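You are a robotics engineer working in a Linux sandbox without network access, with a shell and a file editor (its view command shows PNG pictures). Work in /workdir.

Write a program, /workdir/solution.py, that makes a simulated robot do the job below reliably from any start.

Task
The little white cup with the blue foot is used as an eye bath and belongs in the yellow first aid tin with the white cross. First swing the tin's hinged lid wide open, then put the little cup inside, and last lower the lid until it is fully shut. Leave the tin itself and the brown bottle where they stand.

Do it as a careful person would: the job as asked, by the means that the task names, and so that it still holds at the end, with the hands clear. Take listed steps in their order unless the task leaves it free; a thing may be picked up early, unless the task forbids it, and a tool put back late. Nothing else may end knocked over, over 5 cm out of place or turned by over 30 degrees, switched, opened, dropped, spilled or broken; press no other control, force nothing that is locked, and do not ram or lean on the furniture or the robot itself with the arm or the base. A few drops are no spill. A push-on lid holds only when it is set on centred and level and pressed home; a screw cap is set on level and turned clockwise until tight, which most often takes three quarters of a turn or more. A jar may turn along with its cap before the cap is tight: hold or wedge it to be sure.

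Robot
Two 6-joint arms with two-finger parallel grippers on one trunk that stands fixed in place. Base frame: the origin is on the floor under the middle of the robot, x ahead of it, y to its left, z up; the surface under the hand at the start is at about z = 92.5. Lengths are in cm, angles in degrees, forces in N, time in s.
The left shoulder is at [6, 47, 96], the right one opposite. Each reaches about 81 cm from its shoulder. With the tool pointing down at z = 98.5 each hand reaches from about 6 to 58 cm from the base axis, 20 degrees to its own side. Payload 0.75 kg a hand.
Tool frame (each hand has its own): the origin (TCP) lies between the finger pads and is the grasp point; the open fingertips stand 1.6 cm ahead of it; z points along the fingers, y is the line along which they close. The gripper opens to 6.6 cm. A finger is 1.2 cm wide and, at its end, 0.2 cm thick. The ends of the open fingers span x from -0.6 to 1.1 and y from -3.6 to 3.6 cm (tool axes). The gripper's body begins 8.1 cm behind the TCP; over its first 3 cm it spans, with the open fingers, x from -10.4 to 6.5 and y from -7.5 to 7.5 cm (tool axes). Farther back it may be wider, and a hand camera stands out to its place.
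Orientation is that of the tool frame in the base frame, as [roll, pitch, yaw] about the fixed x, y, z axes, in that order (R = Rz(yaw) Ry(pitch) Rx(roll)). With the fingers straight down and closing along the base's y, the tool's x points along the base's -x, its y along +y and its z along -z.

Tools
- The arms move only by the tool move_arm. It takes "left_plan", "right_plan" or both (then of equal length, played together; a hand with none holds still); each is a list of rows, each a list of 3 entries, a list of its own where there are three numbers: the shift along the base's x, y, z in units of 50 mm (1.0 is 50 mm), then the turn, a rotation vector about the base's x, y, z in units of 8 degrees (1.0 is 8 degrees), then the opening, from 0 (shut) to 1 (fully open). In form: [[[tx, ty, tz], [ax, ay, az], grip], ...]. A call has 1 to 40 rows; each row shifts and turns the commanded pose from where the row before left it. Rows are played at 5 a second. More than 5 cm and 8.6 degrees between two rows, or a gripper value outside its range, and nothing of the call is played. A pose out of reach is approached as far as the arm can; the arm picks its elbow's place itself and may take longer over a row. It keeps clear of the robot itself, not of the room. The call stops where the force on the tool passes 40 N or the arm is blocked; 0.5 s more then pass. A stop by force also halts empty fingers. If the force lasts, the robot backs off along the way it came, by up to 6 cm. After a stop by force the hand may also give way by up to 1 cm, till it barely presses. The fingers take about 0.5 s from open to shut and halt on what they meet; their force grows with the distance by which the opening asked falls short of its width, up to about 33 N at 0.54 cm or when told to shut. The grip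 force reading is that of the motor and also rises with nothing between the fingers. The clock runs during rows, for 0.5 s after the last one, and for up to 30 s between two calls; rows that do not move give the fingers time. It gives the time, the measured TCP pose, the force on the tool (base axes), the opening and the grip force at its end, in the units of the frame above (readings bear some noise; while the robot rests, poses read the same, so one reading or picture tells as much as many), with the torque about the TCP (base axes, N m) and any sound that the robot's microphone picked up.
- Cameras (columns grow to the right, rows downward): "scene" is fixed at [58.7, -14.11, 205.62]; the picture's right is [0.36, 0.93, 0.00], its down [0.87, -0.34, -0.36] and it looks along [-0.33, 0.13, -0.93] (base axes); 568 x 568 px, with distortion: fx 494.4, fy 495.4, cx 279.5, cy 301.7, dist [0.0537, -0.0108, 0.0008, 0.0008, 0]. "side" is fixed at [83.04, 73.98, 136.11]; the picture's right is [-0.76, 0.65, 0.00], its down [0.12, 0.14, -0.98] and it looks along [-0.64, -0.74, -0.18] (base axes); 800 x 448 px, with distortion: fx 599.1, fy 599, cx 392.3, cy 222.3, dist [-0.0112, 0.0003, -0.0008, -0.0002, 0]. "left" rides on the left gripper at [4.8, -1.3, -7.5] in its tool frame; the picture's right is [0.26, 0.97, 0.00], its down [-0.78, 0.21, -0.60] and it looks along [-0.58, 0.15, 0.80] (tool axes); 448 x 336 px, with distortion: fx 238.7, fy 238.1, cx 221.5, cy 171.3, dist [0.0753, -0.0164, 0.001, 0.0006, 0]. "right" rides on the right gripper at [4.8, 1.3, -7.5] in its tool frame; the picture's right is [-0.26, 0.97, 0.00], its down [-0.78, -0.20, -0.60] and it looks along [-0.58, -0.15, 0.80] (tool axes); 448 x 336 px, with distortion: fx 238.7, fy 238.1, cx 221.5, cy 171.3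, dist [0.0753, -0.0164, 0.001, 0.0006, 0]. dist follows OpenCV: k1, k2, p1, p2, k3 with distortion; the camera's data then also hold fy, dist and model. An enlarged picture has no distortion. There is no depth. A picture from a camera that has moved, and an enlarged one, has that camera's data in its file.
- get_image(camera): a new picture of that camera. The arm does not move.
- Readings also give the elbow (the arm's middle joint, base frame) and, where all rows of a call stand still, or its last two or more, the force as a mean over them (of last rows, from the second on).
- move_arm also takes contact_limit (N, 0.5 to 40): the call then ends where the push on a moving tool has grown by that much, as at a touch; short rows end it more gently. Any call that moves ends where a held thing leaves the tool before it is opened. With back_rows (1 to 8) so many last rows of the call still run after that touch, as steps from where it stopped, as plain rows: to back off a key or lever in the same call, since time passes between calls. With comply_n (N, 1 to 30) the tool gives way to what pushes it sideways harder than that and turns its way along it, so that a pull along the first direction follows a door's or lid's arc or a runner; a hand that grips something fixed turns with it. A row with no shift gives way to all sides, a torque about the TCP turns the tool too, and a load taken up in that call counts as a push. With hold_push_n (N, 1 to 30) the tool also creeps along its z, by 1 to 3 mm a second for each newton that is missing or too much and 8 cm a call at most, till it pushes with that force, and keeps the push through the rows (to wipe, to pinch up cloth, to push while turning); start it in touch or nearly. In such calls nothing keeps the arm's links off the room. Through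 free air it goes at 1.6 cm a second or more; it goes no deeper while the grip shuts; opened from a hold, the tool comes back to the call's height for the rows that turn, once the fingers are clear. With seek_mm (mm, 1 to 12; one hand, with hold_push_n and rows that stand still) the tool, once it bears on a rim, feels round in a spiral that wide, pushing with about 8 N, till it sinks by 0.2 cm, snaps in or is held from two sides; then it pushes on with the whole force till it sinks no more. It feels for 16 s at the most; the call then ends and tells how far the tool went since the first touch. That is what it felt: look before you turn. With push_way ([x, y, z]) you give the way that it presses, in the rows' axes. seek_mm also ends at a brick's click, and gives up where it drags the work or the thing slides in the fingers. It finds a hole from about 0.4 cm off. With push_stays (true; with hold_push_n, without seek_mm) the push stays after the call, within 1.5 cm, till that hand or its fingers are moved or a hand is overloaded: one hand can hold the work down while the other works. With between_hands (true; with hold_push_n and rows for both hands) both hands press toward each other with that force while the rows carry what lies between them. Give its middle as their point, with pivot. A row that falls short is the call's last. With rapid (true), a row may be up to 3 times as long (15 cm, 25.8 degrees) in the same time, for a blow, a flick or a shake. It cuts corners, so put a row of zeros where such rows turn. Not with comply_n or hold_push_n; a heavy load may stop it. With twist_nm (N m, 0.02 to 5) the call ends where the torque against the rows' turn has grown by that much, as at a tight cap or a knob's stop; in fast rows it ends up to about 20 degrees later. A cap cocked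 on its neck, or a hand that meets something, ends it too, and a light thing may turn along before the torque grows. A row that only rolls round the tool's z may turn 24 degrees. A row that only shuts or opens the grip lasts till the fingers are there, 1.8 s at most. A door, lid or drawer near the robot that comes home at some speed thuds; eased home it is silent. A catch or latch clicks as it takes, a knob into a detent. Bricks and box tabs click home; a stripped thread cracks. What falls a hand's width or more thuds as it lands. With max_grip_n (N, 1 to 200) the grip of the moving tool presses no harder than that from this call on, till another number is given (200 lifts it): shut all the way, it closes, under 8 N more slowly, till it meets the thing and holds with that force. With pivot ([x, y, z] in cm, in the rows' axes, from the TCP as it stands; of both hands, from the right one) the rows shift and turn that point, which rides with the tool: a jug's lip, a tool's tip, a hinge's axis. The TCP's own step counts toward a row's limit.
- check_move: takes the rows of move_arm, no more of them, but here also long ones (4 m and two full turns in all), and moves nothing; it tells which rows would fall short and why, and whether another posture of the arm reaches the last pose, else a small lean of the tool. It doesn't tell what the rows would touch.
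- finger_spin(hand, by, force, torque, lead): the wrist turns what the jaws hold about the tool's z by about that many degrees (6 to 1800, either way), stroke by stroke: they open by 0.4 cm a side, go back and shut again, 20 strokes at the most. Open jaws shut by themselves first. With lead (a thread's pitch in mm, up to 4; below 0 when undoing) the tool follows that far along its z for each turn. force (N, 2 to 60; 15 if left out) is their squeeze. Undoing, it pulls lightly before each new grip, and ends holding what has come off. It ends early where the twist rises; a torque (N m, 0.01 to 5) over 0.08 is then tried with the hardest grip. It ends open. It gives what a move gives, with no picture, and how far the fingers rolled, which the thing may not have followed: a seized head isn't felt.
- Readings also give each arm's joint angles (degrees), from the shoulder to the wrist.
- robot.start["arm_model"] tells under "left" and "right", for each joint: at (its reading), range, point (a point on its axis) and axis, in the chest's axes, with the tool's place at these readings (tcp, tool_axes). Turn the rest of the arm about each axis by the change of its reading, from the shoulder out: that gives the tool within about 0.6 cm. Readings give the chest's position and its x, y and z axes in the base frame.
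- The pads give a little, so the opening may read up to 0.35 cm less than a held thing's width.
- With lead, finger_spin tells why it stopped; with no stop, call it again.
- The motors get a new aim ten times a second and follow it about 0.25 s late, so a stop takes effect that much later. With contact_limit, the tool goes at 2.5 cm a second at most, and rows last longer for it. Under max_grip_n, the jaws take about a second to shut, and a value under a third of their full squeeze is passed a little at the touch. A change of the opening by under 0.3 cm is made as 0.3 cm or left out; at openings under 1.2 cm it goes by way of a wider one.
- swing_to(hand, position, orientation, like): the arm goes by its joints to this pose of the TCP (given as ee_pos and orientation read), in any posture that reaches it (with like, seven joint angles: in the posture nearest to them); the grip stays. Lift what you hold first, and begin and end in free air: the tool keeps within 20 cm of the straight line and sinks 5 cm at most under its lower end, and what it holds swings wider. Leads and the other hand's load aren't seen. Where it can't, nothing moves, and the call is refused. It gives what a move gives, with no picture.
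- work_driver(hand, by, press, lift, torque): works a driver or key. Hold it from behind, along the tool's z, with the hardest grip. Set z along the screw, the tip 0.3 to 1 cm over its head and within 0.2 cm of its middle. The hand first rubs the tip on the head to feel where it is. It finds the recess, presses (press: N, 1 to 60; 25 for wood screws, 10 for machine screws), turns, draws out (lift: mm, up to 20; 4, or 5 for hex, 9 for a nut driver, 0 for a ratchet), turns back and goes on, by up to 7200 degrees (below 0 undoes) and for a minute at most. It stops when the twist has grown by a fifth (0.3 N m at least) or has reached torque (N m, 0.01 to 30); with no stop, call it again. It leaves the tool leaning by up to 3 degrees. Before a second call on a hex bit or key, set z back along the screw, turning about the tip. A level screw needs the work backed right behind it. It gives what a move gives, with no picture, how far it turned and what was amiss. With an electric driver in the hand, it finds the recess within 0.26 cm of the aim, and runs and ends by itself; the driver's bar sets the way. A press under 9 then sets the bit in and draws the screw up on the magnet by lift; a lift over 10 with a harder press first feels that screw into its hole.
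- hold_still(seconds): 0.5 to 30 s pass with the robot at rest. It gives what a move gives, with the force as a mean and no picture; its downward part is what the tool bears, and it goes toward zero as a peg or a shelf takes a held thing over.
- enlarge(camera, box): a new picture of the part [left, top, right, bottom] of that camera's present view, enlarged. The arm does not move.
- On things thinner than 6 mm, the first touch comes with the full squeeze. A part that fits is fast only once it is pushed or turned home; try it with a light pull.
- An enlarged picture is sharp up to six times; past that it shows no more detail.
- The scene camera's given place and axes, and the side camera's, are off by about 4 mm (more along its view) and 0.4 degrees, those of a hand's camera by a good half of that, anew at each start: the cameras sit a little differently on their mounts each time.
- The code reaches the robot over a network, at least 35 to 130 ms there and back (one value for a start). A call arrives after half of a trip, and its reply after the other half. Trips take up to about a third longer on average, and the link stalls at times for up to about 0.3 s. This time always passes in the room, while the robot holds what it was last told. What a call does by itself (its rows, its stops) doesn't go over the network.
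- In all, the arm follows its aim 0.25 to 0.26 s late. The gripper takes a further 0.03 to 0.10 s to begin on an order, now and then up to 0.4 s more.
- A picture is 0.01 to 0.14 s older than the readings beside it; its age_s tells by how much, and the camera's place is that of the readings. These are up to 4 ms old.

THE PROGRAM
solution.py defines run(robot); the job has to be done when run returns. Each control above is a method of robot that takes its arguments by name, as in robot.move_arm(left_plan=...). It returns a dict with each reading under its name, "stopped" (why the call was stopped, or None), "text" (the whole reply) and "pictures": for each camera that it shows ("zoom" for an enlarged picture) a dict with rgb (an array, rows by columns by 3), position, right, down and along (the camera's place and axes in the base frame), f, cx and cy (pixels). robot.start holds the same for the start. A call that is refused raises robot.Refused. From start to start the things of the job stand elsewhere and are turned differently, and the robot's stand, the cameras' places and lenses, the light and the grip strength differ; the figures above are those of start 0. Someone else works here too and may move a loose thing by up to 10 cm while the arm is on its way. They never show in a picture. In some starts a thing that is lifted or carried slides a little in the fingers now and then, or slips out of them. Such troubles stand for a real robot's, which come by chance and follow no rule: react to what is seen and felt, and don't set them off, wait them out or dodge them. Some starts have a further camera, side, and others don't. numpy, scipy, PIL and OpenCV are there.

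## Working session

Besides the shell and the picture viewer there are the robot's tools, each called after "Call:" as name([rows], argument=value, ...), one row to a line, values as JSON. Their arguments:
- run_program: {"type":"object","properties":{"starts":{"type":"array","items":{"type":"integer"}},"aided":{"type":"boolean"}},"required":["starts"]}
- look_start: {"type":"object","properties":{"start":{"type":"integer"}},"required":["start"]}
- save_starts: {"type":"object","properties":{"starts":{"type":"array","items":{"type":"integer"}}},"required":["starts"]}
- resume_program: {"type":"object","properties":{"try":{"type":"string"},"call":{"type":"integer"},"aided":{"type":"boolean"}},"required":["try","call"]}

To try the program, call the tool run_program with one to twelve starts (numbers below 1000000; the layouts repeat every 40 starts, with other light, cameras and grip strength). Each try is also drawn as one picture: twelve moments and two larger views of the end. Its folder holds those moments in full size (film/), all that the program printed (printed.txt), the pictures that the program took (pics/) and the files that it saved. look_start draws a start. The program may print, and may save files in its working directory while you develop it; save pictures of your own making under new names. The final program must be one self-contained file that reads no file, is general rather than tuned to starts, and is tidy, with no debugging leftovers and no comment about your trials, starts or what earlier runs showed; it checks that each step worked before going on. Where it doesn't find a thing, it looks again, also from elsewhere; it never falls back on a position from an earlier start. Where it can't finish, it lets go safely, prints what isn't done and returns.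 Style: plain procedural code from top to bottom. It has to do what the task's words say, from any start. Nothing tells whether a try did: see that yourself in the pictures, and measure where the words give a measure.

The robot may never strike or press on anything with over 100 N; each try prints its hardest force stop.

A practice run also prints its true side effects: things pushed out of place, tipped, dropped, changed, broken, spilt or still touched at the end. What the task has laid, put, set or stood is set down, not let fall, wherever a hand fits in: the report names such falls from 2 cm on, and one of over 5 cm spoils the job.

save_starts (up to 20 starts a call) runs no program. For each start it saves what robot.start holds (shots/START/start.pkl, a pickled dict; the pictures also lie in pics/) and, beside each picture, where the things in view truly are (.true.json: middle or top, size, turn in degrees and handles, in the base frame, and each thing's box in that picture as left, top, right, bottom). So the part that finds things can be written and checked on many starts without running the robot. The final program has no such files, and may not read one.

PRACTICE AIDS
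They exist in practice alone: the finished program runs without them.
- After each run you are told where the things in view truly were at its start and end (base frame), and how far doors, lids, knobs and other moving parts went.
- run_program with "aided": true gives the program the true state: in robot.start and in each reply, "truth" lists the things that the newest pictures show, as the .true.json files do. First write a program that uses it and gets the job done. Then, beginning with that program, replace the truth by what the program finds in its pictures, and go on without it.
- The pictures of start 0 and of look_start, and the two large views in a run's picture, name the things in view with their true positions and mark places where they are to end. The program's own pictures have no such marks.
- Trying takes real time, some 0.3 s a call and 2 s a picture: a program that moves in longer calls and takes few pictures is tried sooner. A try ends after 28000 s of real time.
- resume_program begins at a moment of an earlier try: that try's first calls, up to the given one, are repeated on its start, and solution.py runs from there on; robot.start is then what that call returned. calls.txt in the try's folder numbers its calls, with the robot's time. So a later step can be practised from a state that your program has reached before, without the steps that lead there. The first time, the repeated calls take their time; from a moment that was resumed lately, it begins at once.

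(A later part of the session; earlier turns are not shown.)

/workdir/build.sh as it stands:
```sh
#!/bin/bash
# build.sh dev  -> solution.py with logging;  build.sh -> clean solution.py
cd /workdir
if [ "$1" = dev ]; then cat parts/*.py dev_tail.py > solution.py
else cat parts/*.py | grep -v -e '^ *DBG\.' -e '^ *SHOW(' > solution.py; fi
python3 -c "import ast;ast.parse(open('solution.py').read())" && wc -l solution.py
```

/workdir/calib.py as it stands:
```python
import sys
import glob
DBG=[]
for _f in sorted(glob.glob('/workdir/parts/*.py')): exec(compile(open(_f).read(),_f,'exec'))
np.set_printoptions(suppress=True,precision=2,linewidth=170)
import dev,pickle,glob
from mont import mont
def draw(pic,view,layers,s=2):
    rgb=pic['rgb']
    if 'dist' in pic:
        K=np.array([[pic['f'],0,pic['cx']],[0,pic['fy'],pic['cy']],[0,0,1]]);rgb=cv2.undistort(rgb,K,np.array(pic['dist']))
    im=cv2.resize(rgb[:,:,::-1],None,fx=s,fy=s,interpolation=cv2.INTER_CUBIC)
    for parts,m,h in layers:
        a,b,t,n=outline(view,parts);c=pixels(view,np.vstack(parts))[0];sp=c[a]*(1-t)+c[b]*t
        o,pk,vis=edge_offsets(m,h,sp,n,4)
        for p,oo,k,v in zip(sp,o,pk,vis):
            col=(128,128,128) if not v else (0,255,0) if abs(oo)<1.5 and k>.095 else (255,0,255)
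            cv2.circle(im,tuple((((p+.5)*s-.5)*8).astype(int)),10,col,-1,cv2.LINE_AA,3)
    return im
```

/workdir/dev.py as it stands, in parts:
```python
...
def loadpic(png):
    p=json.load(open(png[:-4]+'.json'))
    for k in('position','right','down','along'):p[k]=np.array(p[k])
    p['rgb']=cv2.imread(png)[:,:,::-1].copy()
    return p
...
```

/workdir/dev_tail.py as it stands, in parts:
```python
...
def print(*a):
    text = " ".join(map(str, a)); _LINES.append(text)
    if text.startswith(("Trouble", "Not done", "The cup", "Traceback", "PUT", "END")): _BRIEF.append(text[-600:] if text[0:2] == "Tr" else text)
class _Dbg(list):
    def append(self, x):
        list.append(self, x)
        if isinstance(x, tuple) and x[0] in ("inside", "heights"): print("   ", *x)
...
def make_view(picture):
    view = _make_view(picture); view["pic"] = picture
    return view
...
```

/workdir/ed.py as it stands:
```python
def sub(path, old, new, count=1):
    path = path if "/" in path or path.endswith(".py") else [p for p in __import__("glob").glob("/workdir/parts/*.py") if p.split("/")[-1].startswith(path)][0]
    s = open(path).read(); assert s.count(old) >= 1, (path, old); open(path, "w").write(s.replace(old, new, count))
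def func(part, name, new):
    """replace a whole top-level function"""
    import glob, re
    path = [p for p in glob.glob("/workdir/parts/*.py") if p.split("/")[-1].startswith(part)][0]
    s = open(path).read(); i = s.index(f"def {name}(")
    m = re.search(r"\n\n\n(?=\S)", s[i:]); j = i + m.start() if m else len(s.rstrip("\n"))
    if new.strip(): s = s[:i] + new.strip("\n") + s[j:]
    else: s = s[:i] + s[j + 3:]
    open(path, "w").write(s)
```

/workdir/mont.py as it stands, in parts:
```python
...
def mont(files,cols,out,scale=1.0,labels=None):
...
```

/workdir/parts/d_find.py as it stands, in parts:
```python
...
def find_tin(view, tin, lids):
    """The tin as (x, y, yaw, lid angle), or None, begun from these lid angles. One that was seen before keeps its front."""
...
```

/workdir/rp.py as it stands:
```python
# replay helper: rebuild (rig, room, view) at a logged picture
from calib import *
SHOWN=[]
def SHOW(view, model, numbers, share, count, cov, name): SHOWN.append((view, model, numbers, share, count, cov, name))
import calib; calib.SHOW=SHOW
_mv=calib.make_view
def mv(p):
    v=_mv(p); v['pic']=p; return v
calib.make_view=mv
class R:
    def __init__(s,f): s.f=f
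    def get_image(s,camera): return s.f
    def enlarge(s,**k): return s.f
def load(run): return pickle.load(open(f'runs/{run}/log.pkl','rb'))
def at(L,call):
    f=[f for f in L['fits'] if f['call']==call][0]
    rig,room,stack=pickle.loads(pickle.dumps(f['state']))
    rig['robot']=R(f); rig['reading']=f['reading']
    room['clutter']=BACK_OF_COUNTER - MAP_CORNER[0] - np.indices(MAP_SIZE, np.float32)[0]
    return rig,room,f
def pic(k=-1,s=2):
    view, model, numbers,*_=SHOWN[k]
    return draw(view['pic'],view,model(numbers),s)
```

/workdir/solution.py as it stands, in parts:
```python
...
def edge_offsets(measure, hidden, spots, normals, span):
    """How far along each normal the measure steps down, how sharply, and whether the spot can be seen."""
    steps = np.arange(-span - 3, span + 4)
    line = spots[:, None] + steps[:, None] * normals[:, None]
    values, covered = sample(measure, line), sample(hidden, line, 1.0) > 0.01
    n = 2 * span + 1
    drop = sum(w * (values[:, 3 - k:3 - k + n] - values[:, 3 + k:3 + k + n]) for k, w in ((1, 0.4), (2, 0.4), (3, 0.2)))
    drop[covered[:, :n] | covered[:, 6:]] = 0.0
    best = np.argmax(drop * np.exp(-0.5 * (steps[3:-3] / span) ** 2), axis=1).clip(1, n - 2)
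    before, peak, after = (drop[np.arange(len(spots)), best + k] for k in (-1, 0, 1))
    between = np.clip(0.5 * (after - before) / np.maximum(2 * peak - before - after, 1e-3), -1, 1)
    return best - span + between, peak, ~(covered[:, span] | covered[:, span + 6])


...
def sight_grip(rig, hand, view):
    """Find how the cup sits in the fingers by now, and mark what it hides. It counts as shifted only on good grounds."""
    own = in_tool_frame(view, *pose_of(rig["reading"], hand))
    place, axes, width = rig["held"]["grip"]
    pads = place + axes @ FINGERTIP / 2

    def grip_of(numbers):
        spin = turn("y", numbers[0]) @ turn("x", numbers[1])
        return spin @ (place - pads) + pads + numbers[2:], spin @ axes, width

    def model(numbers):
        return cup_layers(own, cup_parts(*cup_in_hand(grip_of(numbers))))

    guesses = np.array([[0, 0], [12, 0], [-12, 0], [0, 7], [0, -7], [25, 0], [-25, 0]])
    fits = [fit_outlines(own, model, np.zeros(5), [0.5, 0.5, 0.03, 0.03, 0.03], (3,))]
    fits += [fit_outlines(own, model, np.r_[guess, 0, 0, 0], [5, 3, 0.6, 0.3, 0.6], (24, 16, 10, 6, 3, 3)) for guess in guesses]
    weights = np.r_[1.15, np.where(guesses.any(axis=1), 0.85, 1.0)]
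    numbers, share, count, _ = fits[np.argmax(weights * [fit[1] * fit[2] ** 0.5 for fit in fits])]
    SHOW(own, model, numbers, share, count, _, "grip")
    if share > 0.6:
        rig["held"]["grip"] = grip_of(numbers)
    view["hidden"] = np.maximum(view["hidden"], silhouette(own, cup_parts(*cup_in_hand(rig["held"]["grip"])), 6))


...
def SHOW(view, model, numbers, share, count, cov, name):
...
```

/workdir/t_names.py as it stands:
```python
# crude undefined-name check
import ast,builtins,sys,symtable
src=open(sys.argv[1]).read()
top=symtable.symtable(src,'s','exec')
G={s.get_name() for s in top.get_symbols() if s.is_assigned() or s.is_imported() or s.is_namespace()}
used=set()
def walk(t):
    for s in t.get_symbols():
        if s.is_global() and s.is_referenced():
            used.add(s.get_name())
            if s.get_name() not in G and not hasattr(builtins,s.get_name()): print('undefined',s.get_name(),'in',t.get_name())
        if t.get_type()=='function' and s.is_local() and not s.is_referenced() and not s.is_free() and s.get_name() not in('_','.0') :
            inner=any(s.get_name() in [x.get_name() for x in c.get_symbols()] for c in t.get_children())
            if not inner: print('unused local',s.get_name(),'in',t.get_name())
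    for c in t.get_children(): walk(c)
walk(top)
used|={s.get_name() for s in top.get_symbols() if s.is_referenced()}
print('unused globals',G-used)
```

```bash
cd /workdir && export OMP_NUM_THREADS=1 && python3 - <<'E'
from ed import *
sub("c","    between = np.clip(0.5 * (after - before)","    fraction = np.clip(0.5 * (after - before)")
sub("c","return best - span + between, peak","return best - span + fraction, peak")
E
./build.sh && python3 t_names.py solution.py; grep -n "DBG\|SHOW\|truth\|open(" solution.py; sed -n '/^def nudge/,/^def cup_in_hand/p' solution.py; mkdir -p old/parts6 && cp parts/*.py old/parts6/ && cp solution.py old/clean1.py
```

```text
1603 solution.py
unused local around in turned_shape
unused local side in finger_shape
unused local gap in finger_shape
unused local z in finger_shape
unused local gap in finger_balls
unused local pushers in finger_balls
unused local depths in finger_balls
unused local k in fit_outlines
unused local start in fit_outlines
unused local end in fit_outlines
unused local share in fit_outlines
unused local gap in hide_robot
unused local bottle in bottle_parts
unused local tin in tin_parts
unused local place in as_read
unused local spin in as_read
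unused local lids in find_tin
unused local yaws in find_tin
unused local foot in cup_parts
unused local axes in cup_parts
unused local change in nudge
unused local n in lambda
unused local count in sight_grip
unused local model in sight_tin
unused local doubt in sight_tin
unused local model in check_cup
unused local place in spots_to_stand
unused globals {'turned_shape', 'run', 'ROLL_RADIUS'}
def nudge(rig, hand, point, shift):
    """Shift a point of the tool a little. The shoulder sticks the most, so the other joints do it and the hand turns a bit."""
    place, axes = pose_of(rig["reading"], hand)
    joints, others = joints_for(hand, place, axes)[0], np.delete(np.eye(6), 1, axis=0)
    places, turned = tool_pose(hand, joints + others)
    effects = np.hstack([places - place + (turned - axes) @ point, 0.03 * turn_between(axes, turned), 0.02 * np.eye(5)])
    change = np.linalg.lstsq(effects.T, np.r_[shift, np.zeros(8)], rcond=None)[0] @ others
    command(rig, hand, [tool_pose(hand, joints + share * change) for share in (0.25, 0.5, 0.75, 1.0)])


def true_place(rig, hand, point):
    place, axes = true_pose(rig, hand)
    return place + axes @ point


def ease(rig, hand, point, goal, step):
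    """Raise or lower a point of the tool by steps to a true place, keeping it in line with that place.

    If it bears on something before, the push is taken back. Gives the way that is left.
    """
    left = goal - true_place(rig, hand, point)
    least, pushed = left[2] / step, 0.0
    while left[2] / step > 0.4:
        if pushed > 2.0:
            nudge(rig, hand, point, -1.2 * np.sign(step) * UP)
            break
        rise = step if length(left[:2]) < 0.2 + 0.3 * abs(left[2]) else step / 3
        nudge(rig, hand, point, np.r_[np.clip(0.7 * left[:2], -0.25, 0.25), rise])
        left = goal - true_place(rig, hand, point)
        least, pushed = (left[2] / step, 0.0) if left[2] / step < least - 1 else (least, pushed + abs(rise))
    return abs(left[2])


def cup_in_hand(grip):
```

```bash
cd /workdir && export OMP_NUM_THREADS=1 && python3 - <<'E'
from ed import *
sub("g","    numbers, share, count, _ = fits[np.argmax(","    numbers, share, _, _ = fits[np.argmax(")
sub("g",'SHOW(own, model, numbers, share, count, _, "grip")','SHOW(own, model, numbers, share, 0, _, "grip")')
E
./build.sh && python3 t_names.py solution.py | grep -v "unused local"; awk '{ if (length($0) > m) m = length($0) } END { print "longest line", m }' solution.py; grep -n "^\s*#" solution.py | cut -c1-170; cp parts/*.py old/parts6/ && cp solution.py old/clean1.py; md5sum solution.py
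```

```text
1603 solution.py
unused globals {'turned_shape', 'ROLL_RADIUS', 'run'}
longest line 138
16:# The counter; appliances stand along its back
22:# The arms
32:# The gripper. A finger's cross sections: z, least and greatest x, inner and outer y beyond the gap.
41:# The tin, as boxes in its frame, and the bandage rolls that stand in it
51:# The cup (bowl, stem, foot) and the bottle (body, shoulder, cap), as radius and height
59:# Costs of plans: from here on the cup is handed over by way of the counter, or a plan is refused
65:# Pixels between the samples of an outline
73:# ---------------------------------------------------------------- geometry
189:# ---------------------------------------------------------------- the arm's shape and reach
260:# ---------------------------------------------------------------- pictures
395:# ---------------------------------------------------------------- finding things
506:        # Wood in glaring light turns yellowish too, but less so.
651:    # A wall shelf may hide the back of the counter from a camera that looks down from over there.
663:# ---------------------------------------------------------------- choosing poses and paths
678:        # A body is either outside the tin or reaches in through its mouth; it can't be on both sides of the thin wall.
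951:# ---------------------------------------------------------------- moving
1166:# ---------------------------------------------------------------- looking
1403:        # Last held over the tin's mouth and seen nowhere else, it can only lie in the shade beside the rolls.
1429:# ---------------------------------------------------------------- the job
1498:        # With the hand's error known, less of the arm's reach has to be kept in reserve.
f3ce4015958b9930dba4fe45a57e846d  solution.py
```

Call:
run_program(starts=[300,301,302,303,304,305,306,307,308,309,310,311])

```text
start 300: the program ran to its end; ended at 303 s after 213 calls; force stops 0; side effects: none; picture: runs/024_start300/film.png
truly, at the start (base frame, cm): first aid tin lid middle [41.4, 14.5, 107.8], turned to -0.0 degrees (shut 0.0, open 100.0); egg cup middle [34.3, -24.3, 95.1], turned -42.0 degrees; first aid tin middle [41.4, 14.6, 99.5], turned -4.0 degrees; medicine bottle middle [57.0, -17.7, 101.0], turned -90.0 degrees
truly, at the end (base frame, cm): first aid tin lid middle [41.2, 14.5, 107.8], turned to -0.0 degrees (shut 0.0, open 100.0); egg cup middle [34.2, 15.2, 102.5], turned 34.0 degrees; first aid tin middle [41.2, 14.7, 99.5], turned -4.0 degrees; bandage roll middle [34.2, 15.2, 96.4]; bandage roll middle [41.2, 14.7, 96.4]; bandage roll middle [48.2, 14.2, 96.4]; medicine bottle middle [57.0, -17.7, 101.0], turned -90.0 degrees
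truly, parts that move: first aid tin lid turns from 0 (shut) to 100 (open) degrees: -0 at the start, -0 to 98.8 on the way, -0 at the end; toaster lever slides from 0 (shut) to 72 (open) mm: -0 at the start, -0 to -0 on the way, -0 at the end
The cup is in the tin and the lid is shut.

start 301: the program ran to its end; ended at 296 s after 230 calls; force stops 0; side effects: none; picture: runs/024_start301/film.png
truly, at the start (base frame, cm): first aid tin lid middle [42.2, -1.5, 107.8], turned to -0.0 degrees (shut 0.0, open 100.0); egg cup middle [37.2, -27.1, 95.1], turned -92.0 degrees; first aid tin middle [42.3, -1.4, 99.5], turned -53.0 degrees; medicine bottle middle [47.0, -25.0, 101.0], turned -90.0 degrees
truly, at the end (base frame, cm): first aid tin lid middle [42.5, -1.2, 107.8], turned to -0.0 degrees (shut 0.0, open 100.0); egg cup middle [42.8, -1.1, 102.5], turned -122.0 degrees; first aid tin middle [42.6, -1.1, 99.5], turned -54.0 degrees; medicine bottle middle [47.0, -25.0, 101.0], turned -90.0 degrees
truly, parts that move: first aid tin lid turns from 0 (shut) to 100 (open) degrees: -0 at the start, -0 to 97.7 on the way, -0 at the end; dishwasher program dial turns from 0 (shut) to 240 (open) degrees: 0 at the start, 0 to 0 on the way, 0 at the end; toaster lever slides from 0 (shut) to 72 (open) mm: -0 at the start, -0 to -0 on the way, -0 at the end; toaster cancel button slides from 0 (shut) to 2 (open) mm: -0 at the start, -0 to -0 on the way, -0 at the end; kitchen light switch turns from 0 (shut) to 90 (open) degrees: 0 at the start, 0 to 0 on the way, 0 at the end
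The cup is in the tin and the lid is shut.

start 302: the program ran to its end; ended at 303 s after 217 calls; force stops 0; side effects: none; picture: runs/024_start302/film.png
truly, at the start (base frame, cm): first aid tin lid middle [44.2, -8.6, 107.8], turned to -0.0 degrees (shut 0.0, open 100.0); egg cup middle [38.0, -35.2, 95.1], turned -90.0 degrees; first aid tin middle [44.1, -8.5, 99.5], turned 36.0 degrees; medicine bottle middle [52.0, -38.2, 101.0], turned -90.0 degrees; toaster lever middle [71.0, -38.9, 104.7], slid to -0.0 (shut 0.0, open 7.2); glass carafe middle [70.0, -60.0, 106.0], turned -90.0 degrees
truly, at the end (base frame, cm): first aid tin lid middle [43.9, -8.4, 107.8], turned to -0.0 degrees (shut 0.0, open 100.0); egg cup middle [43.9, -7.9, 102.5], turned 60.0 degrees; first aid tin middle [43.9, -8.3, 99.5], turned 35.0 degrees; medicine bottle middle [52.0, -38.2, 101.0], turned -90.0 degrees; bandage roll middle [38.1, -12.3, 96.4]; toaster lever middle [71.0, -38.9, 104.7], slid to -0.0 (shut 0.0, open 7.2); glass carafe middle [70.0, -60.0, 106.0], turned -90.0 degrees
truly, parts that move: first aid tin lid turns from 0 (shut) to 100 (open) degrees: -0 at the start, -0 to 98.6 on the way, -0 at the end; toaster lever slides from 0 (shut) to 72 (open) mm: -0 at the start, -0 to -0 on the way, -0 at the end; toaster browning dial turns from 0 (shut) to 250 (open) degrees: 100 at the start, 100 to 100 on the way, 100 at the end
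The cup is in the tin and the lid is shut.

start 303: the program ran to its end; ended at 317 s after 243 calls; force stops 0; side effects: none; picture: runs/024_start303/film.png
truly, at the start (base frame, cm): first aid tin lid middle [59.8, 22.3, 107.8], turned to -0.0 degrees (shut 0.0, open 100.0); egg cup middle [46.3, -10.4, 95.1], turned 79.0 degrees; first aid tin middle [59.7, 22.3, 99.5], turned 103.0 degrees
truly, at the end (base frame, cm): first aid tin lid middle [59.4, 22.2, 107.8], turned to -0.0 degrees (shut 0.0, open 100.0); egg cup middle [57.6, 28.5, 102.5], turned 45.0 degrees; first aid tin middle [59.3, 22.1, 99.5], turned 105.0 degrees; bandage roll middle [57.5, 28.9, 96.4]; bandage roll middle [59.3, 22.1, 96.4]
truly, parts that move: first aid tin lid turns from 0 (shut) to 100 (open) degrees: -0 at the start, -0 to 98.5 on the way, -0 at the end; toaster lever slides from 0 (shut) to 72 (open) mm: -0 at the start, -0 to -0 on the way, -0 at the end
The cup is in the tin and the lid is shut.

start 304: the program ran to its end; ended at 278 s after 222 calls; force stops 0; side effects: none; picture: runs/024_start304/film.png
truly, at the start (base frame, cm): first aid tin lid middle [52.6, 24.0, 107.8], turned to -0.0 degrees (shut 0.0, open 100.0); egg cup middle [46.9, 1.9, 95.1], turned -109.0 degrees; first aid tin middle [52.7, 24.0, 99.5], turned -83.0 degrees; dishwasher start button middle [40.0, -37.7, 78.6], slid to -0.0 (shut 0.0, open 0.2)
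truly, at the end (base frame, cm): first aid tin lid middle [52.8, 23.9, 107.8], turned to -0.0 degrees (shut 0.0, open 100.0); egg cup middle [53.0, 23.6, 102.5], turned -91.0 degrees; first aid tin middle [53.0, 23.9, 99.5], turned -83.0 degrees; bandage roll middle [52.1, 30.9, 96.4]; bandage roll middle [53.0, 23.9, 96.4]; dishwasher start button middle [40.0, -37.7, 78.6], slid to -0.0 (shut 0.0, open 0.2); bandage roll middle [53.8, 17.0, 96.4]
truly, parts that move: first aid tin lid turns from 0 (shut) to 100 (open) degrees: -0 at the start, -0 to 98.2 on the way, -0 at the end; dishwasher start button slides from 0 (shut) to 2 (open) mm: -0 at the start, -0 to -0 on the way, -0 at the end; dishwasher power button slides from 0 (shut) to 2 (open) mm: -0 at the start, -0 to -0 on the way, -0 at the end; dishwasher program dial turns from 0 (shut) to 240 (open) degrees: 0 at the start, 0 to 0 on the way, 0 at the end; kitchen light switch turns from 0 (shut) to 90 (open) degrees: 0 at the start, 0 to 0 on the way, 0 at the end
The cup is in the tin and the lid is shut.

start 305: the program ran to its end; ended at 435 s after 301 calls; force stops 0; side effects: none; picture: runs/024_start305/film.png
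truly, at the start (base frame, cm): first aid tin lid middle [40.4, 1.9, 107.8], turned to -0.0 degrees (shut 0.0, open 100.0); egg cup middle [35.8, -17.7, 95.1], turned -179.0 degrees; first aid tin middle [40.3, 1.8, 99.5], turned 154.0 degrees; medicine bottle middle [48.7, -15.0, 101.0], turned -90.0 degrees; dishwasher start button middle [35.0, -27.7, 78.6], slid to -0.0 (shut 0.0, open 0.2)
truly, at the end (base frame, cm): first aid tin lid middle [40.3, 1.8, 107.8], turned to -0.0 degrees (shut 0.0, open 100.0); egg cup middle [40.4, 1.7, 102.5], turned 166.0 degrees; first aid tin middle [40.2, 1.7, 99.5], turned 155.0 degrees; medicine bottle middle [48.7, -15.0, 101.0], turned -90.0 degrees; dishwasher start button middle [35.0, -27.7, 78.6], slid to -0.0 (shut 0.0, open 0.2)
truly, parts that move: first aid tin lid turns from 0 (shut) to 100 (open) degrees: -0 at the start, -0 to 97.8 on the way, -0 at the end; dishwasher start button slides from 0 (shut) to 2 (open) mm: -0 at the start, -0 to -0 on the way, -0 at the end; dishwasher program dial turns from 0 (shut) to 240 (open) degrees: 0 at the start, 0 to 0 on the way, 0 at the end; toaster lever slides from 0 (shut) to 72 (open) mm: -0 at the start, -0 to -0 on the way, -0 at the end
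The cup is in the tin and the lid is shut.

start 306: the program ran to its end; ended at 403 s after 286 calls; force stops 0; side effects: none; picture: runs/024_start306/film.png
truly, at the start (base frame, cm): first aid tin lid middle [47.1, 12.8, 107.8], turned to -0.0 degrees (shut 0.0, open 100.0); egg cup middle [35.3, -26.9, 95.1], turned 109.0 degrees; first aid tin middle [47.2, 12.9, 99.5], turned -22.0 degrees; medicine bottle middle [57.0, -25.3, 101.0], turned -90.0 degrees
truly, at the end (base frame, cm): first aid tin lid middle [47.2, 13.0, 107.8], turned to -0.0 degrees (shut 0.0, open 100.0); egg cup middle [47.4, 13.7, 102.5], turned 95.0 degrees; first aid tin middle [47.3, 13.1, 99.5], turned -22.0 degrees; bandage roll middle [40.8, 15.8, 96.4]; medicine bottle middle [57.0, -25.3, 101.0], turned -90.0 degrees; bandage roll middle [47.3, 13.1, 96.4]
truly, parts that move: first aid tin lid turns from 0 (shut) to 100 (open) degrees: -0 at the start, -0 to 97.7 on the way, -0 at the end
The cup is in the tin and the lid is shut.

start 307: the program ran to its end; ended at 345 s after 254 calls; force stops 0; side effects: none; picture: runs/024_start307/film.png
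truly, at the start (base frame, cm): first aid tin lid middle [38.9, 6.9, 107.8], turned to -0.0 degrees (shut 0.0, open 100.0); egg cup middle [47.6, -19.5, 95.1], turned -108.0 degrees; first aid tin middle [39.0, 7.0, 99.5], turned -66.0 degrees; medicine bottle middle [52.0, -28.3, 101.0], turned -90.0 degrees; toaster lever middle [71.0, -38.9, 104.7], slid to -0.0 (shut 0.0, open 7.2); glass carafe middle [70.0, -60.0, 106.0], turned -90.0 degrees
truly, at the end (base frame, cm): first aid tin lid middle [39.0, 7.1, 107.8], turned to -0.0 degrees (shut 0.0, open 100.0); egg cup middle [42.2, 0.8, 102.5], turned -39.0 degrees; first aid tin middle [39.2, 7.2, 99.5], turned -67.0 degrees; medicine bottle middle [52.0, -28.3, 101.0], turned -90.0 degrees; bandage roll middle [36.4, 13.6, 96.4]; toaster lever middle [71.0, -38.9, 104.7], slid to -0.0 (shut 0.0, open 7.2); glass carafe middle [70.0, -60.0, 106.0], turned -90.0 degrees
truly, parts that move: first aid tin lid turns from 0 (shut) to 100 (open) degrees: -0 at the start, -0 to 99.2 on the way, -0 at the end; toaster lever slides from 0 (shut) to 72 (open) mm: -0 at the start, -0 to -0 on the way, -0 at the end; kitchen light switch turns from 0 (shut) to 90 (open) degrees: 0 at the start, 0 to 0 on the way, 0 at the end
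Trouble: the cup isn't where it was seen
The cup is in the tin and the lid is shut.

start 308: the program ran to its end; ended at 365 s after 259 calls; force stops 0; side effects: none; picture: runs/024_start308/film.png
truly, at the start (base frame, cm): first aid tin lid middle [35.8, 8.9, 107.8], turned to -0.0 degrees (shut 0.0, open 100.0); egg cup middle [48.0, -14.8, 95.1], turned -113.0 degrees; first aid tin middle [35.9, 8.9, 99.5], turned -94.0 degrees
truly, at the end (base frame, cm): first aid tin lid middle [36.0, 8.9, 107.8], turned to -0.0 degrees (shut 0.0, open 100.0); egg cup middle [36.6, 8.9, 102.5], turned -71.0 degrees; first aid tin middle [36.1, 8.9, 99.5], turned -94.0 degrees; bandage roll middle [36.7, 15.9, 96.4]; bandage roll middle [36.2, 8.9, 96.4]
truly, parts that move: first aid tin lid turns from 0 (shut) to 100 (open) degrees: -0 at the start, -0 to 99 on the way, -0 at the end; dishwasher power button slides from 0 (shut) to 2 (open) mm: -0 at the start, -0 to -0 on the way, -0 at the end; dishwasher program dial turns from 0 (shut) to 240 (open) degrees: 0 at the start, 0 to 0 on the way, 0 at the end; dishwasher start button slides from 0 (shut) to 2 (open) mm: -0 at the start, -0 to -0 on the way, -0 at the end
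Trouble: the cup isn't where it was seen
The cup is in the tin and the lid is shut.

start 309: the program ran to its end; ended at 450 s after 308 calls; force stops 0; side effects: none; picture: runs/024_start309/film.png
truly, at the start (base frame, cm): first aid tin lid middle [59.9, 8.6, 107.8], turned to -0.0 degrees (shut 0.0, open 100.0); egg cup middle [46.4, -14.3, 95.1], turned 51.0 degrees; first aid tin middle [60.0, 8.5, 99.5], turned -135.0 degrees
truly, at the end (base frame, cm): first aid tin lid middle [60.2, 8.3, 107.8], turned to -0.0 degrees (shut 0.0, open 100.0); egg cup middle [60.6, 8.0, 102.5], turned 175.0 degrees; first aid tin middle [60.3, 8.2, 99.5], turned -133.0 degrees
truly, parts that move: first aid tin lid turns from 0 (shut) to 100 (open) degrees: -0 at the start, -0 to 100 on the way, -0 at the end; dishwasher program dial turns from 0 (shut) to 240 (open) degrees: 0 at the start, 0 to 0 on the way, 0 at the end; kitchen light switch turns from 0 (shut) to 90 (open) degrees: 0 at the start, 0 to 0 on the way, 0 at the end; toaster lever slides from 0 (shut) to 72 (open) mm: -0 at the start, -0 to -0 on the way, -0 at the end
The cup is in the tin and the lid is shut.

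start 310: the program ran to its end; ended at 380 s after 233 calls; force stops 0; side effects: none; picture: runs/024_start310/film.png
truly, at the start (base frame, cm): first aid tin lid middle [47.8, -0.2, 107.8], turned to -0.0 degrees (shut 0.0, open 100.0); egg cup middle [39.9, -29.6, 95.1], turned -116.0 degrees; first aid tin middle [47.7, -0.3, 99.5], turned 148.0 degrees; medicine bottle middle [52.0, -25.3, 101.0], turned -90.0 degrees
truly, at the end (base frame, cm): first aid tin lid middle [43.5, -7.5, 112.0], turned to 100.0 degrees (shut 0.0, open 100.0); egg cup middle [39.9, -29.6, 95.1], turned -116.0 degrees; first aid tin middle [47.3, -0.8, 99.5], turned 150.0 degrees; medicine bottle middle [52.0, -25.3, 101.0], turned -90.0 degrees
truly, parts that move: first aid tin lid turns from 0 (shut) to 100 (open) degrees: -0 at the start, -0 to 100 on the way, 100 at the end; kitchen light switch turns from 0 (shut) to 90 (open) degrees: 0 at the start, 0 to 0 on the way, 0 at the end
Trouble: the hand camera doesn't show the tin where it was seen
Trouble: the hand camera doesn't show the tin where it was seen
Trouble: the hand camera doesn't show the tin where it was seen
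Trouble: no arm can safely reach the cup and the tin
Trouble: the hand camera doesn't show the tin where it was seen
Trouble: the hand camera doesn't show the tin where it was seen
Trouble: the hand camera doesn't show the tin where it was seen
Not done: putting the cup into the tin, shutting the lid

start 311: the program ran to its end; ended at 501 s after 360 calls; force stops 0; side effects: none; picture: runs/024_start311/film.png
truly, at the start (base frame, cm): first aid tin lid middle [53.0, 13.3, 107.8], turned to -0.0 degrees (shut 0.0, open 100.0); egg cup middle [49.2, -23.2, 95.1], turned -101.0 degrees; first aid tin middle [53.0, 13.4, 99.5], turned -10.0 degrees; toaster lever middle [71.0, -43.9, 104.7], slid to -0.0 (shut 0.0, open 7.2); toaster middle [71.0, -40.8, 101.5], turned 0.0 degrees
truly, at the end (base frame, cm): first aid tin lid middle [52.8, 13.6, 107.8], turned to -0.0 degrees (shut 0.0, open 100.0); egg cup middle [53.4, 13.9, 102.5], turned 104.0 degrees; first aid tin middle [52.9, 13.7, 99.5], turned -11.0 degrees; bandage roll middle [46.0, 15.1, 96.4]; toaster lever middle [71.0, -43.9, 104.7], slid to -0.0 (shut 0.0, open 7.2); toaster middle [71.0, -40.8, 101.5], turned 0.0 degrees; bandage roll middle [52.9, 13.7, 96.4]
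truly, parts that move: first aid tin lid turns from 0 (shut) to 100 (open) degrees: -0 at the start, -0 to 98.1 on the way, -0 at the end; toaster lever slides from 0 (shut) to 72 (open) mm: -0 at the start, -0 to -0 on the way, -0 at the end; kitchen light switch turns from 0 (shut) to 90 (open) degrees: 0 at the start, 0 to 0 on the way, 0 at the end
Trouble: the fingertip missed the lid's lip
The cup is in the tin and the lid is shut.
```

```bash
cd /workdir; ls runs/024_start310 runs/024_start310/pics | tr '\n' ' '; echo; grep -n "get_image\|enlarge" runs/024_start310/calls.txt | cut -c1-120; head -3 runs/024_start310/calls.txt | cut -c1-300
```

```text
runs/024_start310: calls.txt film film.png pics printed.txt solution.py  runs/024_start310/pics: 000_left.json 000_left.png 000_right.json 000_right.png 000_scene.json 000_scene.png 000_side.json 000_side.png 001_scene.json 001_scene.png 002_zoom.json 002_zoom.png 006_right.json 006_right.png 007_zoom.json 007_zoom.png 014_left.json 014_left.png 019_left.json 019_left.png 023_left.json 023_left.png 034_left.json 034_left.png 065_left.json 065_left.png 100_scene.json 100_scene.png 113_scene.json 113_scene.png 117_left.json 117_left.png 121_scene.json 121_scene.png 125_left.json 125_left.png 129_scene.json 129_scene.png 133_left.json 133_left.png 134_zoom.json 134_zoom.png 138_left.json 138_left.png 141_left.json 141_left.png 146_scene.json 146_scene.png 149_left.json 149_left.png 150_zoom.json 150_zoom.png 155_left.json 155_left.png 160_left.json 160_left.png 165_left.json 165_left.png 172_left.json 172_left.png 203_left.json 203_left.png 231_scene.json 231_scene.png 242_scene.json 242_scene.png 243_zoom.json 243_zoom.png 244_scene.json 244_scene.png 247_left.json 247_left.png 251_scene.json 251_scene.png 254_left.json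 254_left.png 258_scene.json 258_scene.png 261_left.json 261_left.png 
1:1 0.2 s get_image
2:2 1.8 s enlarge
5:5 9.9 s get_image
6:6 11.4 s enlarge
11:11 32.4 s get_image
16:16 36.1 s get_image
19:19 37.9 s get_image
29:29 45.3 s get_image
56:56 66.4 s get_image
87:87 91.1 s get_image
98:98 107.4 s get_image
101:101 117.2 s get_image
104:104 127.9 s get_image
107:107 137.6 s get_image
110:110 148.6 s get_image
113:113 158.6 s get_image
114:114 161.8 s enlarge
117:117 177.4 s get_image
120:120 182.2 s get_image
124:124 192.3 s get_image
127:127 201.1 s get_image
128:128 202.2 s enlarge
132:132 218.8 s get_image
137:137 222.7 s get_image
142:142 226.0 s get_image
148:148 230.1 s get_image
177:177 252.8 s get_image
204:204 273.9 s get_image
214:214 292.8 s get_image
215:215 294.9 s enlarge
216:216 317.1 s get_image
219:219 327.0 s get_image
222:222 338.1 s get_image
225:225 347.1 s get_image
228:228 357.5 s get_image
231:231 368.7 s get_image
1 0.2 s get_image
2 1.8 s enlarge
3 9.0 s move_arm
```

View /workdir/runs/024_start310/film.png

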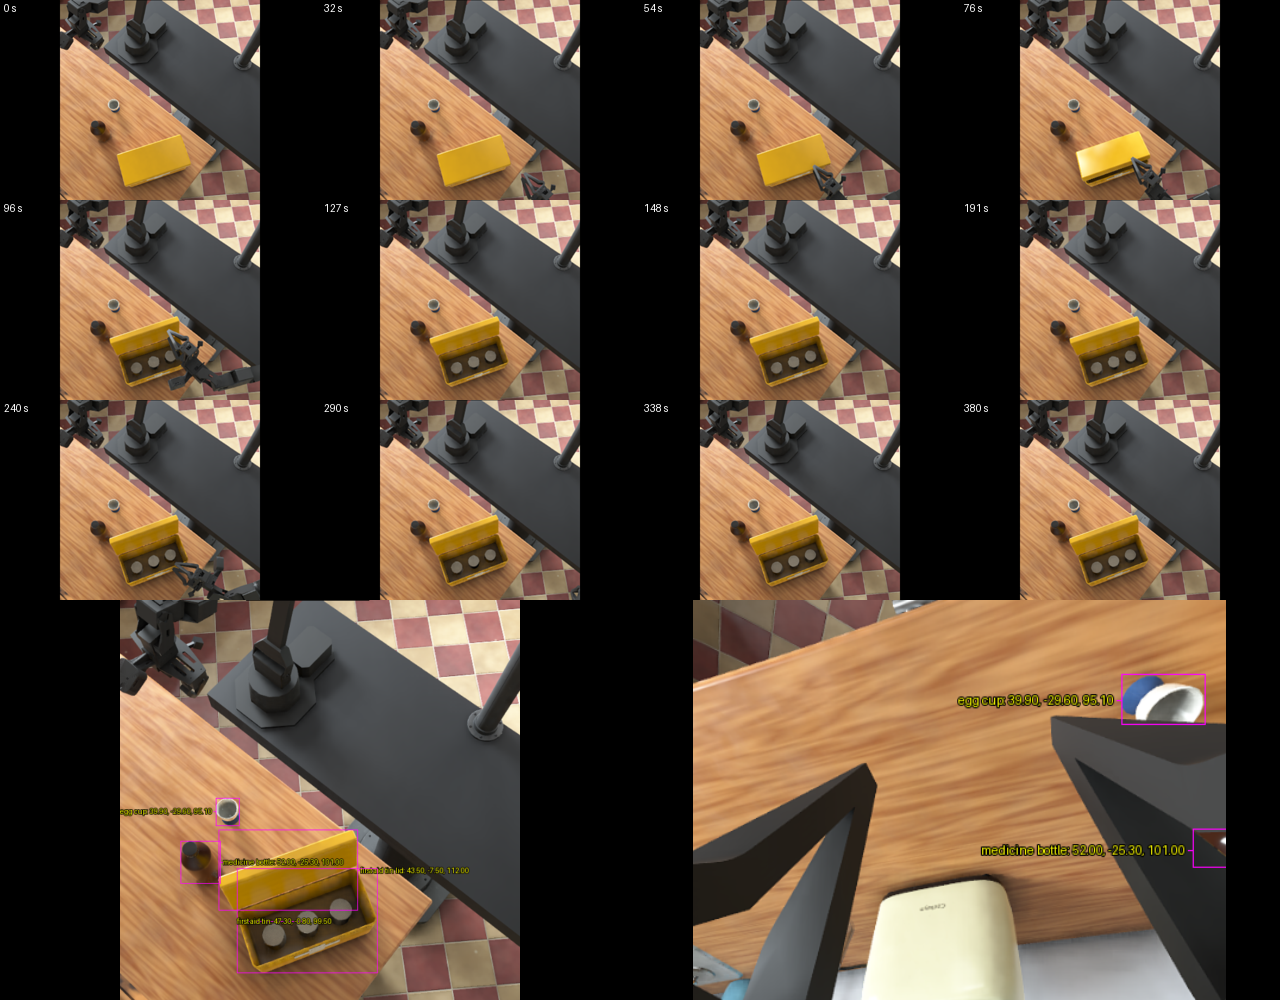

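```bash
cd /workdir && export OMP_NUM_THREADS=1 && grep -n "def loadpic" -A12 dev.py; cat runs/024_start310/pics/117_left.json | head -c 600; echo; cat > t_310.py <<'E'
from rp import *
R_='runs/024_start310/pics/'
_fo=calib.fit_outlines; FITS=[]
def fo(*a):
    o=_fo(*a); FITS.append((a[2],o)); return o
calib.fit_outlines=fo
v0=calib.make_view(dev.loadpic(R_+'001_scene')); tin=calib.find_tin(v0,None,(0,)); print(tin)
tin=np.r_[tin[:2],tin[2]%180 if tin[2]%180<90 else tin[2]%180-180]; print(tin)
ims=[]
for n in ('113','121','146','242'):
    FITS.clear(); v=calib.make_view(dev.loadpic(R_+n+'_scene')); print(n,calib.find_tin(v,tin,(0,25,50,75,98))); ims.append(pic(s=1)[250:,150:500])
    for g,o in sorted(FITS,key=lambda f:-f[1][1]**2*f[1][2])[:20:2]: print('   ',g[:4],o[0][:4],'%.2f'%o[1],o[2])
ims=[cv2.resize(i,None,fx=1.5,fy=1.5) for i in ims[:1]]+[cv2.imread(R_+n+'_left.png') for n in ('117','133','149','155','247')]
mont(ims,3,'m.png')
E
python3 t_310.py
```

```text
2:def loadpic(png):
3-    p=json.load(open(png[:-4]+'.json'))
4-    for k in('position','right','down','along'):p[k]=np.array(p[k])
5-    p['rgb']=cv2.imread(png)[:,:,::-1].copy()
6-    return p
7-def project(p,X):
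8-    d=np.asarray(X,float)-p['position']; z=d@p['along']
9-    x=d@p['right']/z;y=d@p['down']/z
10-    if 'dist' in p:
11-        k1,k2,p1,p2,k3=p['dist'];r=x*x+y*y;s=1+k1*r+k2*r*r
12-        x,y=x*s+2*p1*x*y+p2*(r+2*x*x),y*s+p1*(r+2*y*y)+2*p2*x*y
13-    return np.stack([p['cx']+p['f']*x,p['cy']+p.get('fy',p['f'])*y],-1)
14-def drawbox(im,p,o,R,lo,hi,col,s=1):
{"position": [29.55, 17.85, 115.53], "right": [0.8615, 0.3582, 0.3597], "down": [-0.2453, -0.3265, 0.9128], "along": [0.4444, -0.8747, -0.1934], "f": 238.7, "cx": 221.5, "cy": 171.3, "fy": 238.1, "dist": [0.0753, -0.0164, 0.001, 0.0006, 0], "model": "radial", "age_s": 0.019}Traceback (most recent call last):
  File "/workdir/t_310.py", line 7, in <module>
    v0=calib.make_view(dev.loadpic(R_+'001_scene')); tin=calib.find_tin(v0,None,(0,)); print(tin)
                       ~~~~~~~~~~~^^^^^^^^^^^^^^^^
  File "/workdir/dev.py", line 3, in loadpic
    p=json.load(open(png[:-4]+'.json'))
                ~~~~^^^^^^^^^^^^^^^^^^
FileNotFoundError: [Errno 2] No such file or directory: 'runs/024_start310/pics/001_s.json'
```

View /workdir/m.png

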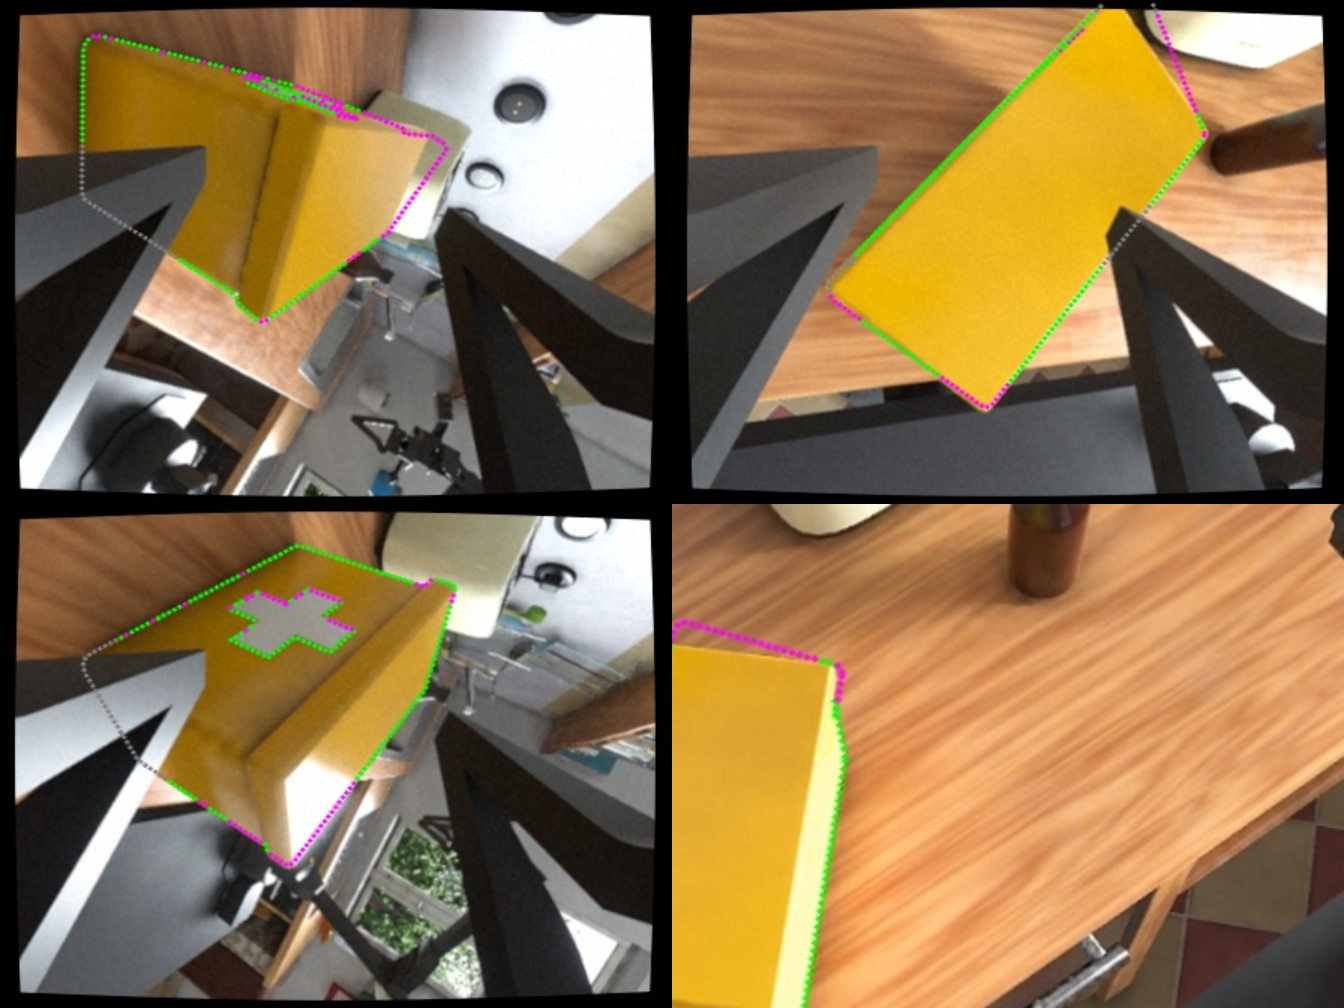

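```bash
cd /workdir && export OMP_NUM_THREADS=1 && sed -i "s/'001_scene'/'001_scene.png'/; s/n+'_scene')/n+'_scene.png')/" t_310.py && python3 t_310.py
```

```text
[47.5  -0.25 57.92  0.  ]
[47.5  -0.25 57.92]
113 [43.71 -6.35 58.99  0.  ]
    [47.5  -0.25 57.92  0.  ] [47.3  -0.05 58.3  -6.75] 0.72 177
    [44.1  -5.58 57.92  0.  ] [43.71 -6.35 58.99 -9.52] 0.60 149
    [44.1  -5.58 57.92 75.  ] [45.44 -3.8  58.97 77.6 ] 0.51 81
    [44.1  -5.58 57.92 50.  ] [44.92 -4.65 58.96 50.86] 0.45 67
    [44.1  -5.58 57.92 25.  ] [44.55 -5.24 58.99 25.06] 0.40 57
    [47.5  -0.25 57.92 25.  ] [47.38 -0.7  56.47 25.04] 0.25 36
    [44.1  -5.58 82.92 25.  ] [43.47 -6.54 69.88 24.02] 0.17 25
    [44.1  -5.58 32.92 50.  ] [44.09 -5.39 50.93 51.66] 0.16 24
    [44.1  -5.58 82.92 98.  ] [44.05 -4.91 93.01 98.32] 0.14 24
    [44.1  -5.58 32.92  0.  ] [44.79 -4.93 24.85 -1.06] 0.12 23
121 [43.75 -6.45 58.98  0.  ]
    [47.5  -0.25 57.92  0.  ] [ 47.53  -0.23  58.27 -11.37] 0.71 176
    [44.07 -5.57 57.92  0.  ] [ 43.75  -6.45  58.98 -15.98] 0.63 150
    [44.07 -5.57 57.92 75.  ] [45.42 -3.83 58.96 77.45] 0.51 81
    [44.07 -5.57 57.92 50.  ] [44.92 -4.66 58.96 50.41] 0.44 66
    [47.5  -0.25 57.92 75.  ] [47.24 -0.72 57.15 76.56] 0.38 59
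    [47.5  -0.25 57.92 25.  ] [47.41 -0.75 56.29 24.99] 0.24 34
    [44.07 -5.57 32.92  0.  ] [44.7  -4.81 25.51  1.35] 0.17 27
    [44.07 -5.57 82.92 98.  ] [44.01 -4.91 93.05 98.59] 0.15 25
    [44.07 -5.57 32.92 25.  ] [44.93 -4.43 23.06 26.06] 0.14 20
    [44.07 -5.57 82.92 25.  ] [43.95 -6.72 79.86 25.82] 0.11 17
146 [43.67 -6.4  58.99  0.  ]
    [47.5  -0.25 57.92  0.  ] [47.56 -0.21 58.25 -6.35] 0.68 170
    [44.09 -5.57 57.92 98.  ] [47.18 -0.87 58.81 95.94] 0.72 123
    [44.09 -5.57 82.92  0.  ] [43.71 -6.35 59.   -9.61] 0.59 146
    [44.09 -5.57 57.92 50.  ] [44.92 -4.66 59.02 50.59] 0.43 63
    [44.09 -5.57 57.92 25.  ] [44.57 -5.23 58.98 25.63] 0.40 58
    [47.5  -0.25 57.92 50.  ] [47.24 -0.71 57.3  50.13] 0.30 45
    [44.09 -5.57 32.92  0.  ] [44.49 -4.49 25.24 -0.1 ] 0.15 23
    [44.09 -5.57 82.92 98.  ] [43.96 -4.92 92.69 97.6 ] 0.14 23
    [44.09 -5.57 32.92 75.  ] [44.77 -5.05 22.84 74.96] 0.12 19
    [44.09 -5.57 82.92 75.  ] [44.43 -5.12 89.47 74.41] 0.12 18
242 [43.61 -6.69 60.48  0.  ]
    [47.5  -0.25 57.92  0.  ] [ 47.15  -0.39  59.8  -11.48] 0.77 181
    [43.95 -5.83 57.92 98.  ] [46.96 -1.12 60.22 95.78] 0.73 125
    [43.95 -5.83 82.92  0.  ] [43.6  -6.68 60.48 -9.74] 0.58 145
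    [43.95 -5.83 57.92 50.  ] [44.8  -4.98 60.42 50.34] 0.44 66
    [47.5  -0.25 57.92 75.  ] [46.99 -1.09 59.74 77.25] 0.39 61
    [47.5  -0.25 57.92 50.  ] [47.03 -0.92 58.54 49.8 ] 0.31 46
    [43.95 -5.83 82.92 25.  ] [43.54 -6.62 69.95 24.12] 0.17 24
    [43.95 -5.83 32.92 75.  ] [44.6  -5.37 24.06 75.61] 0.16 24
    [43.95 -5.83 82.92 98.  ] [43.77 -5.25 94.46 97.1 ] 0.14 24
    [43.95 -5.83 32.92 50.  ] [44.66 -5.82 23.85 50.22] 0.13 20
```

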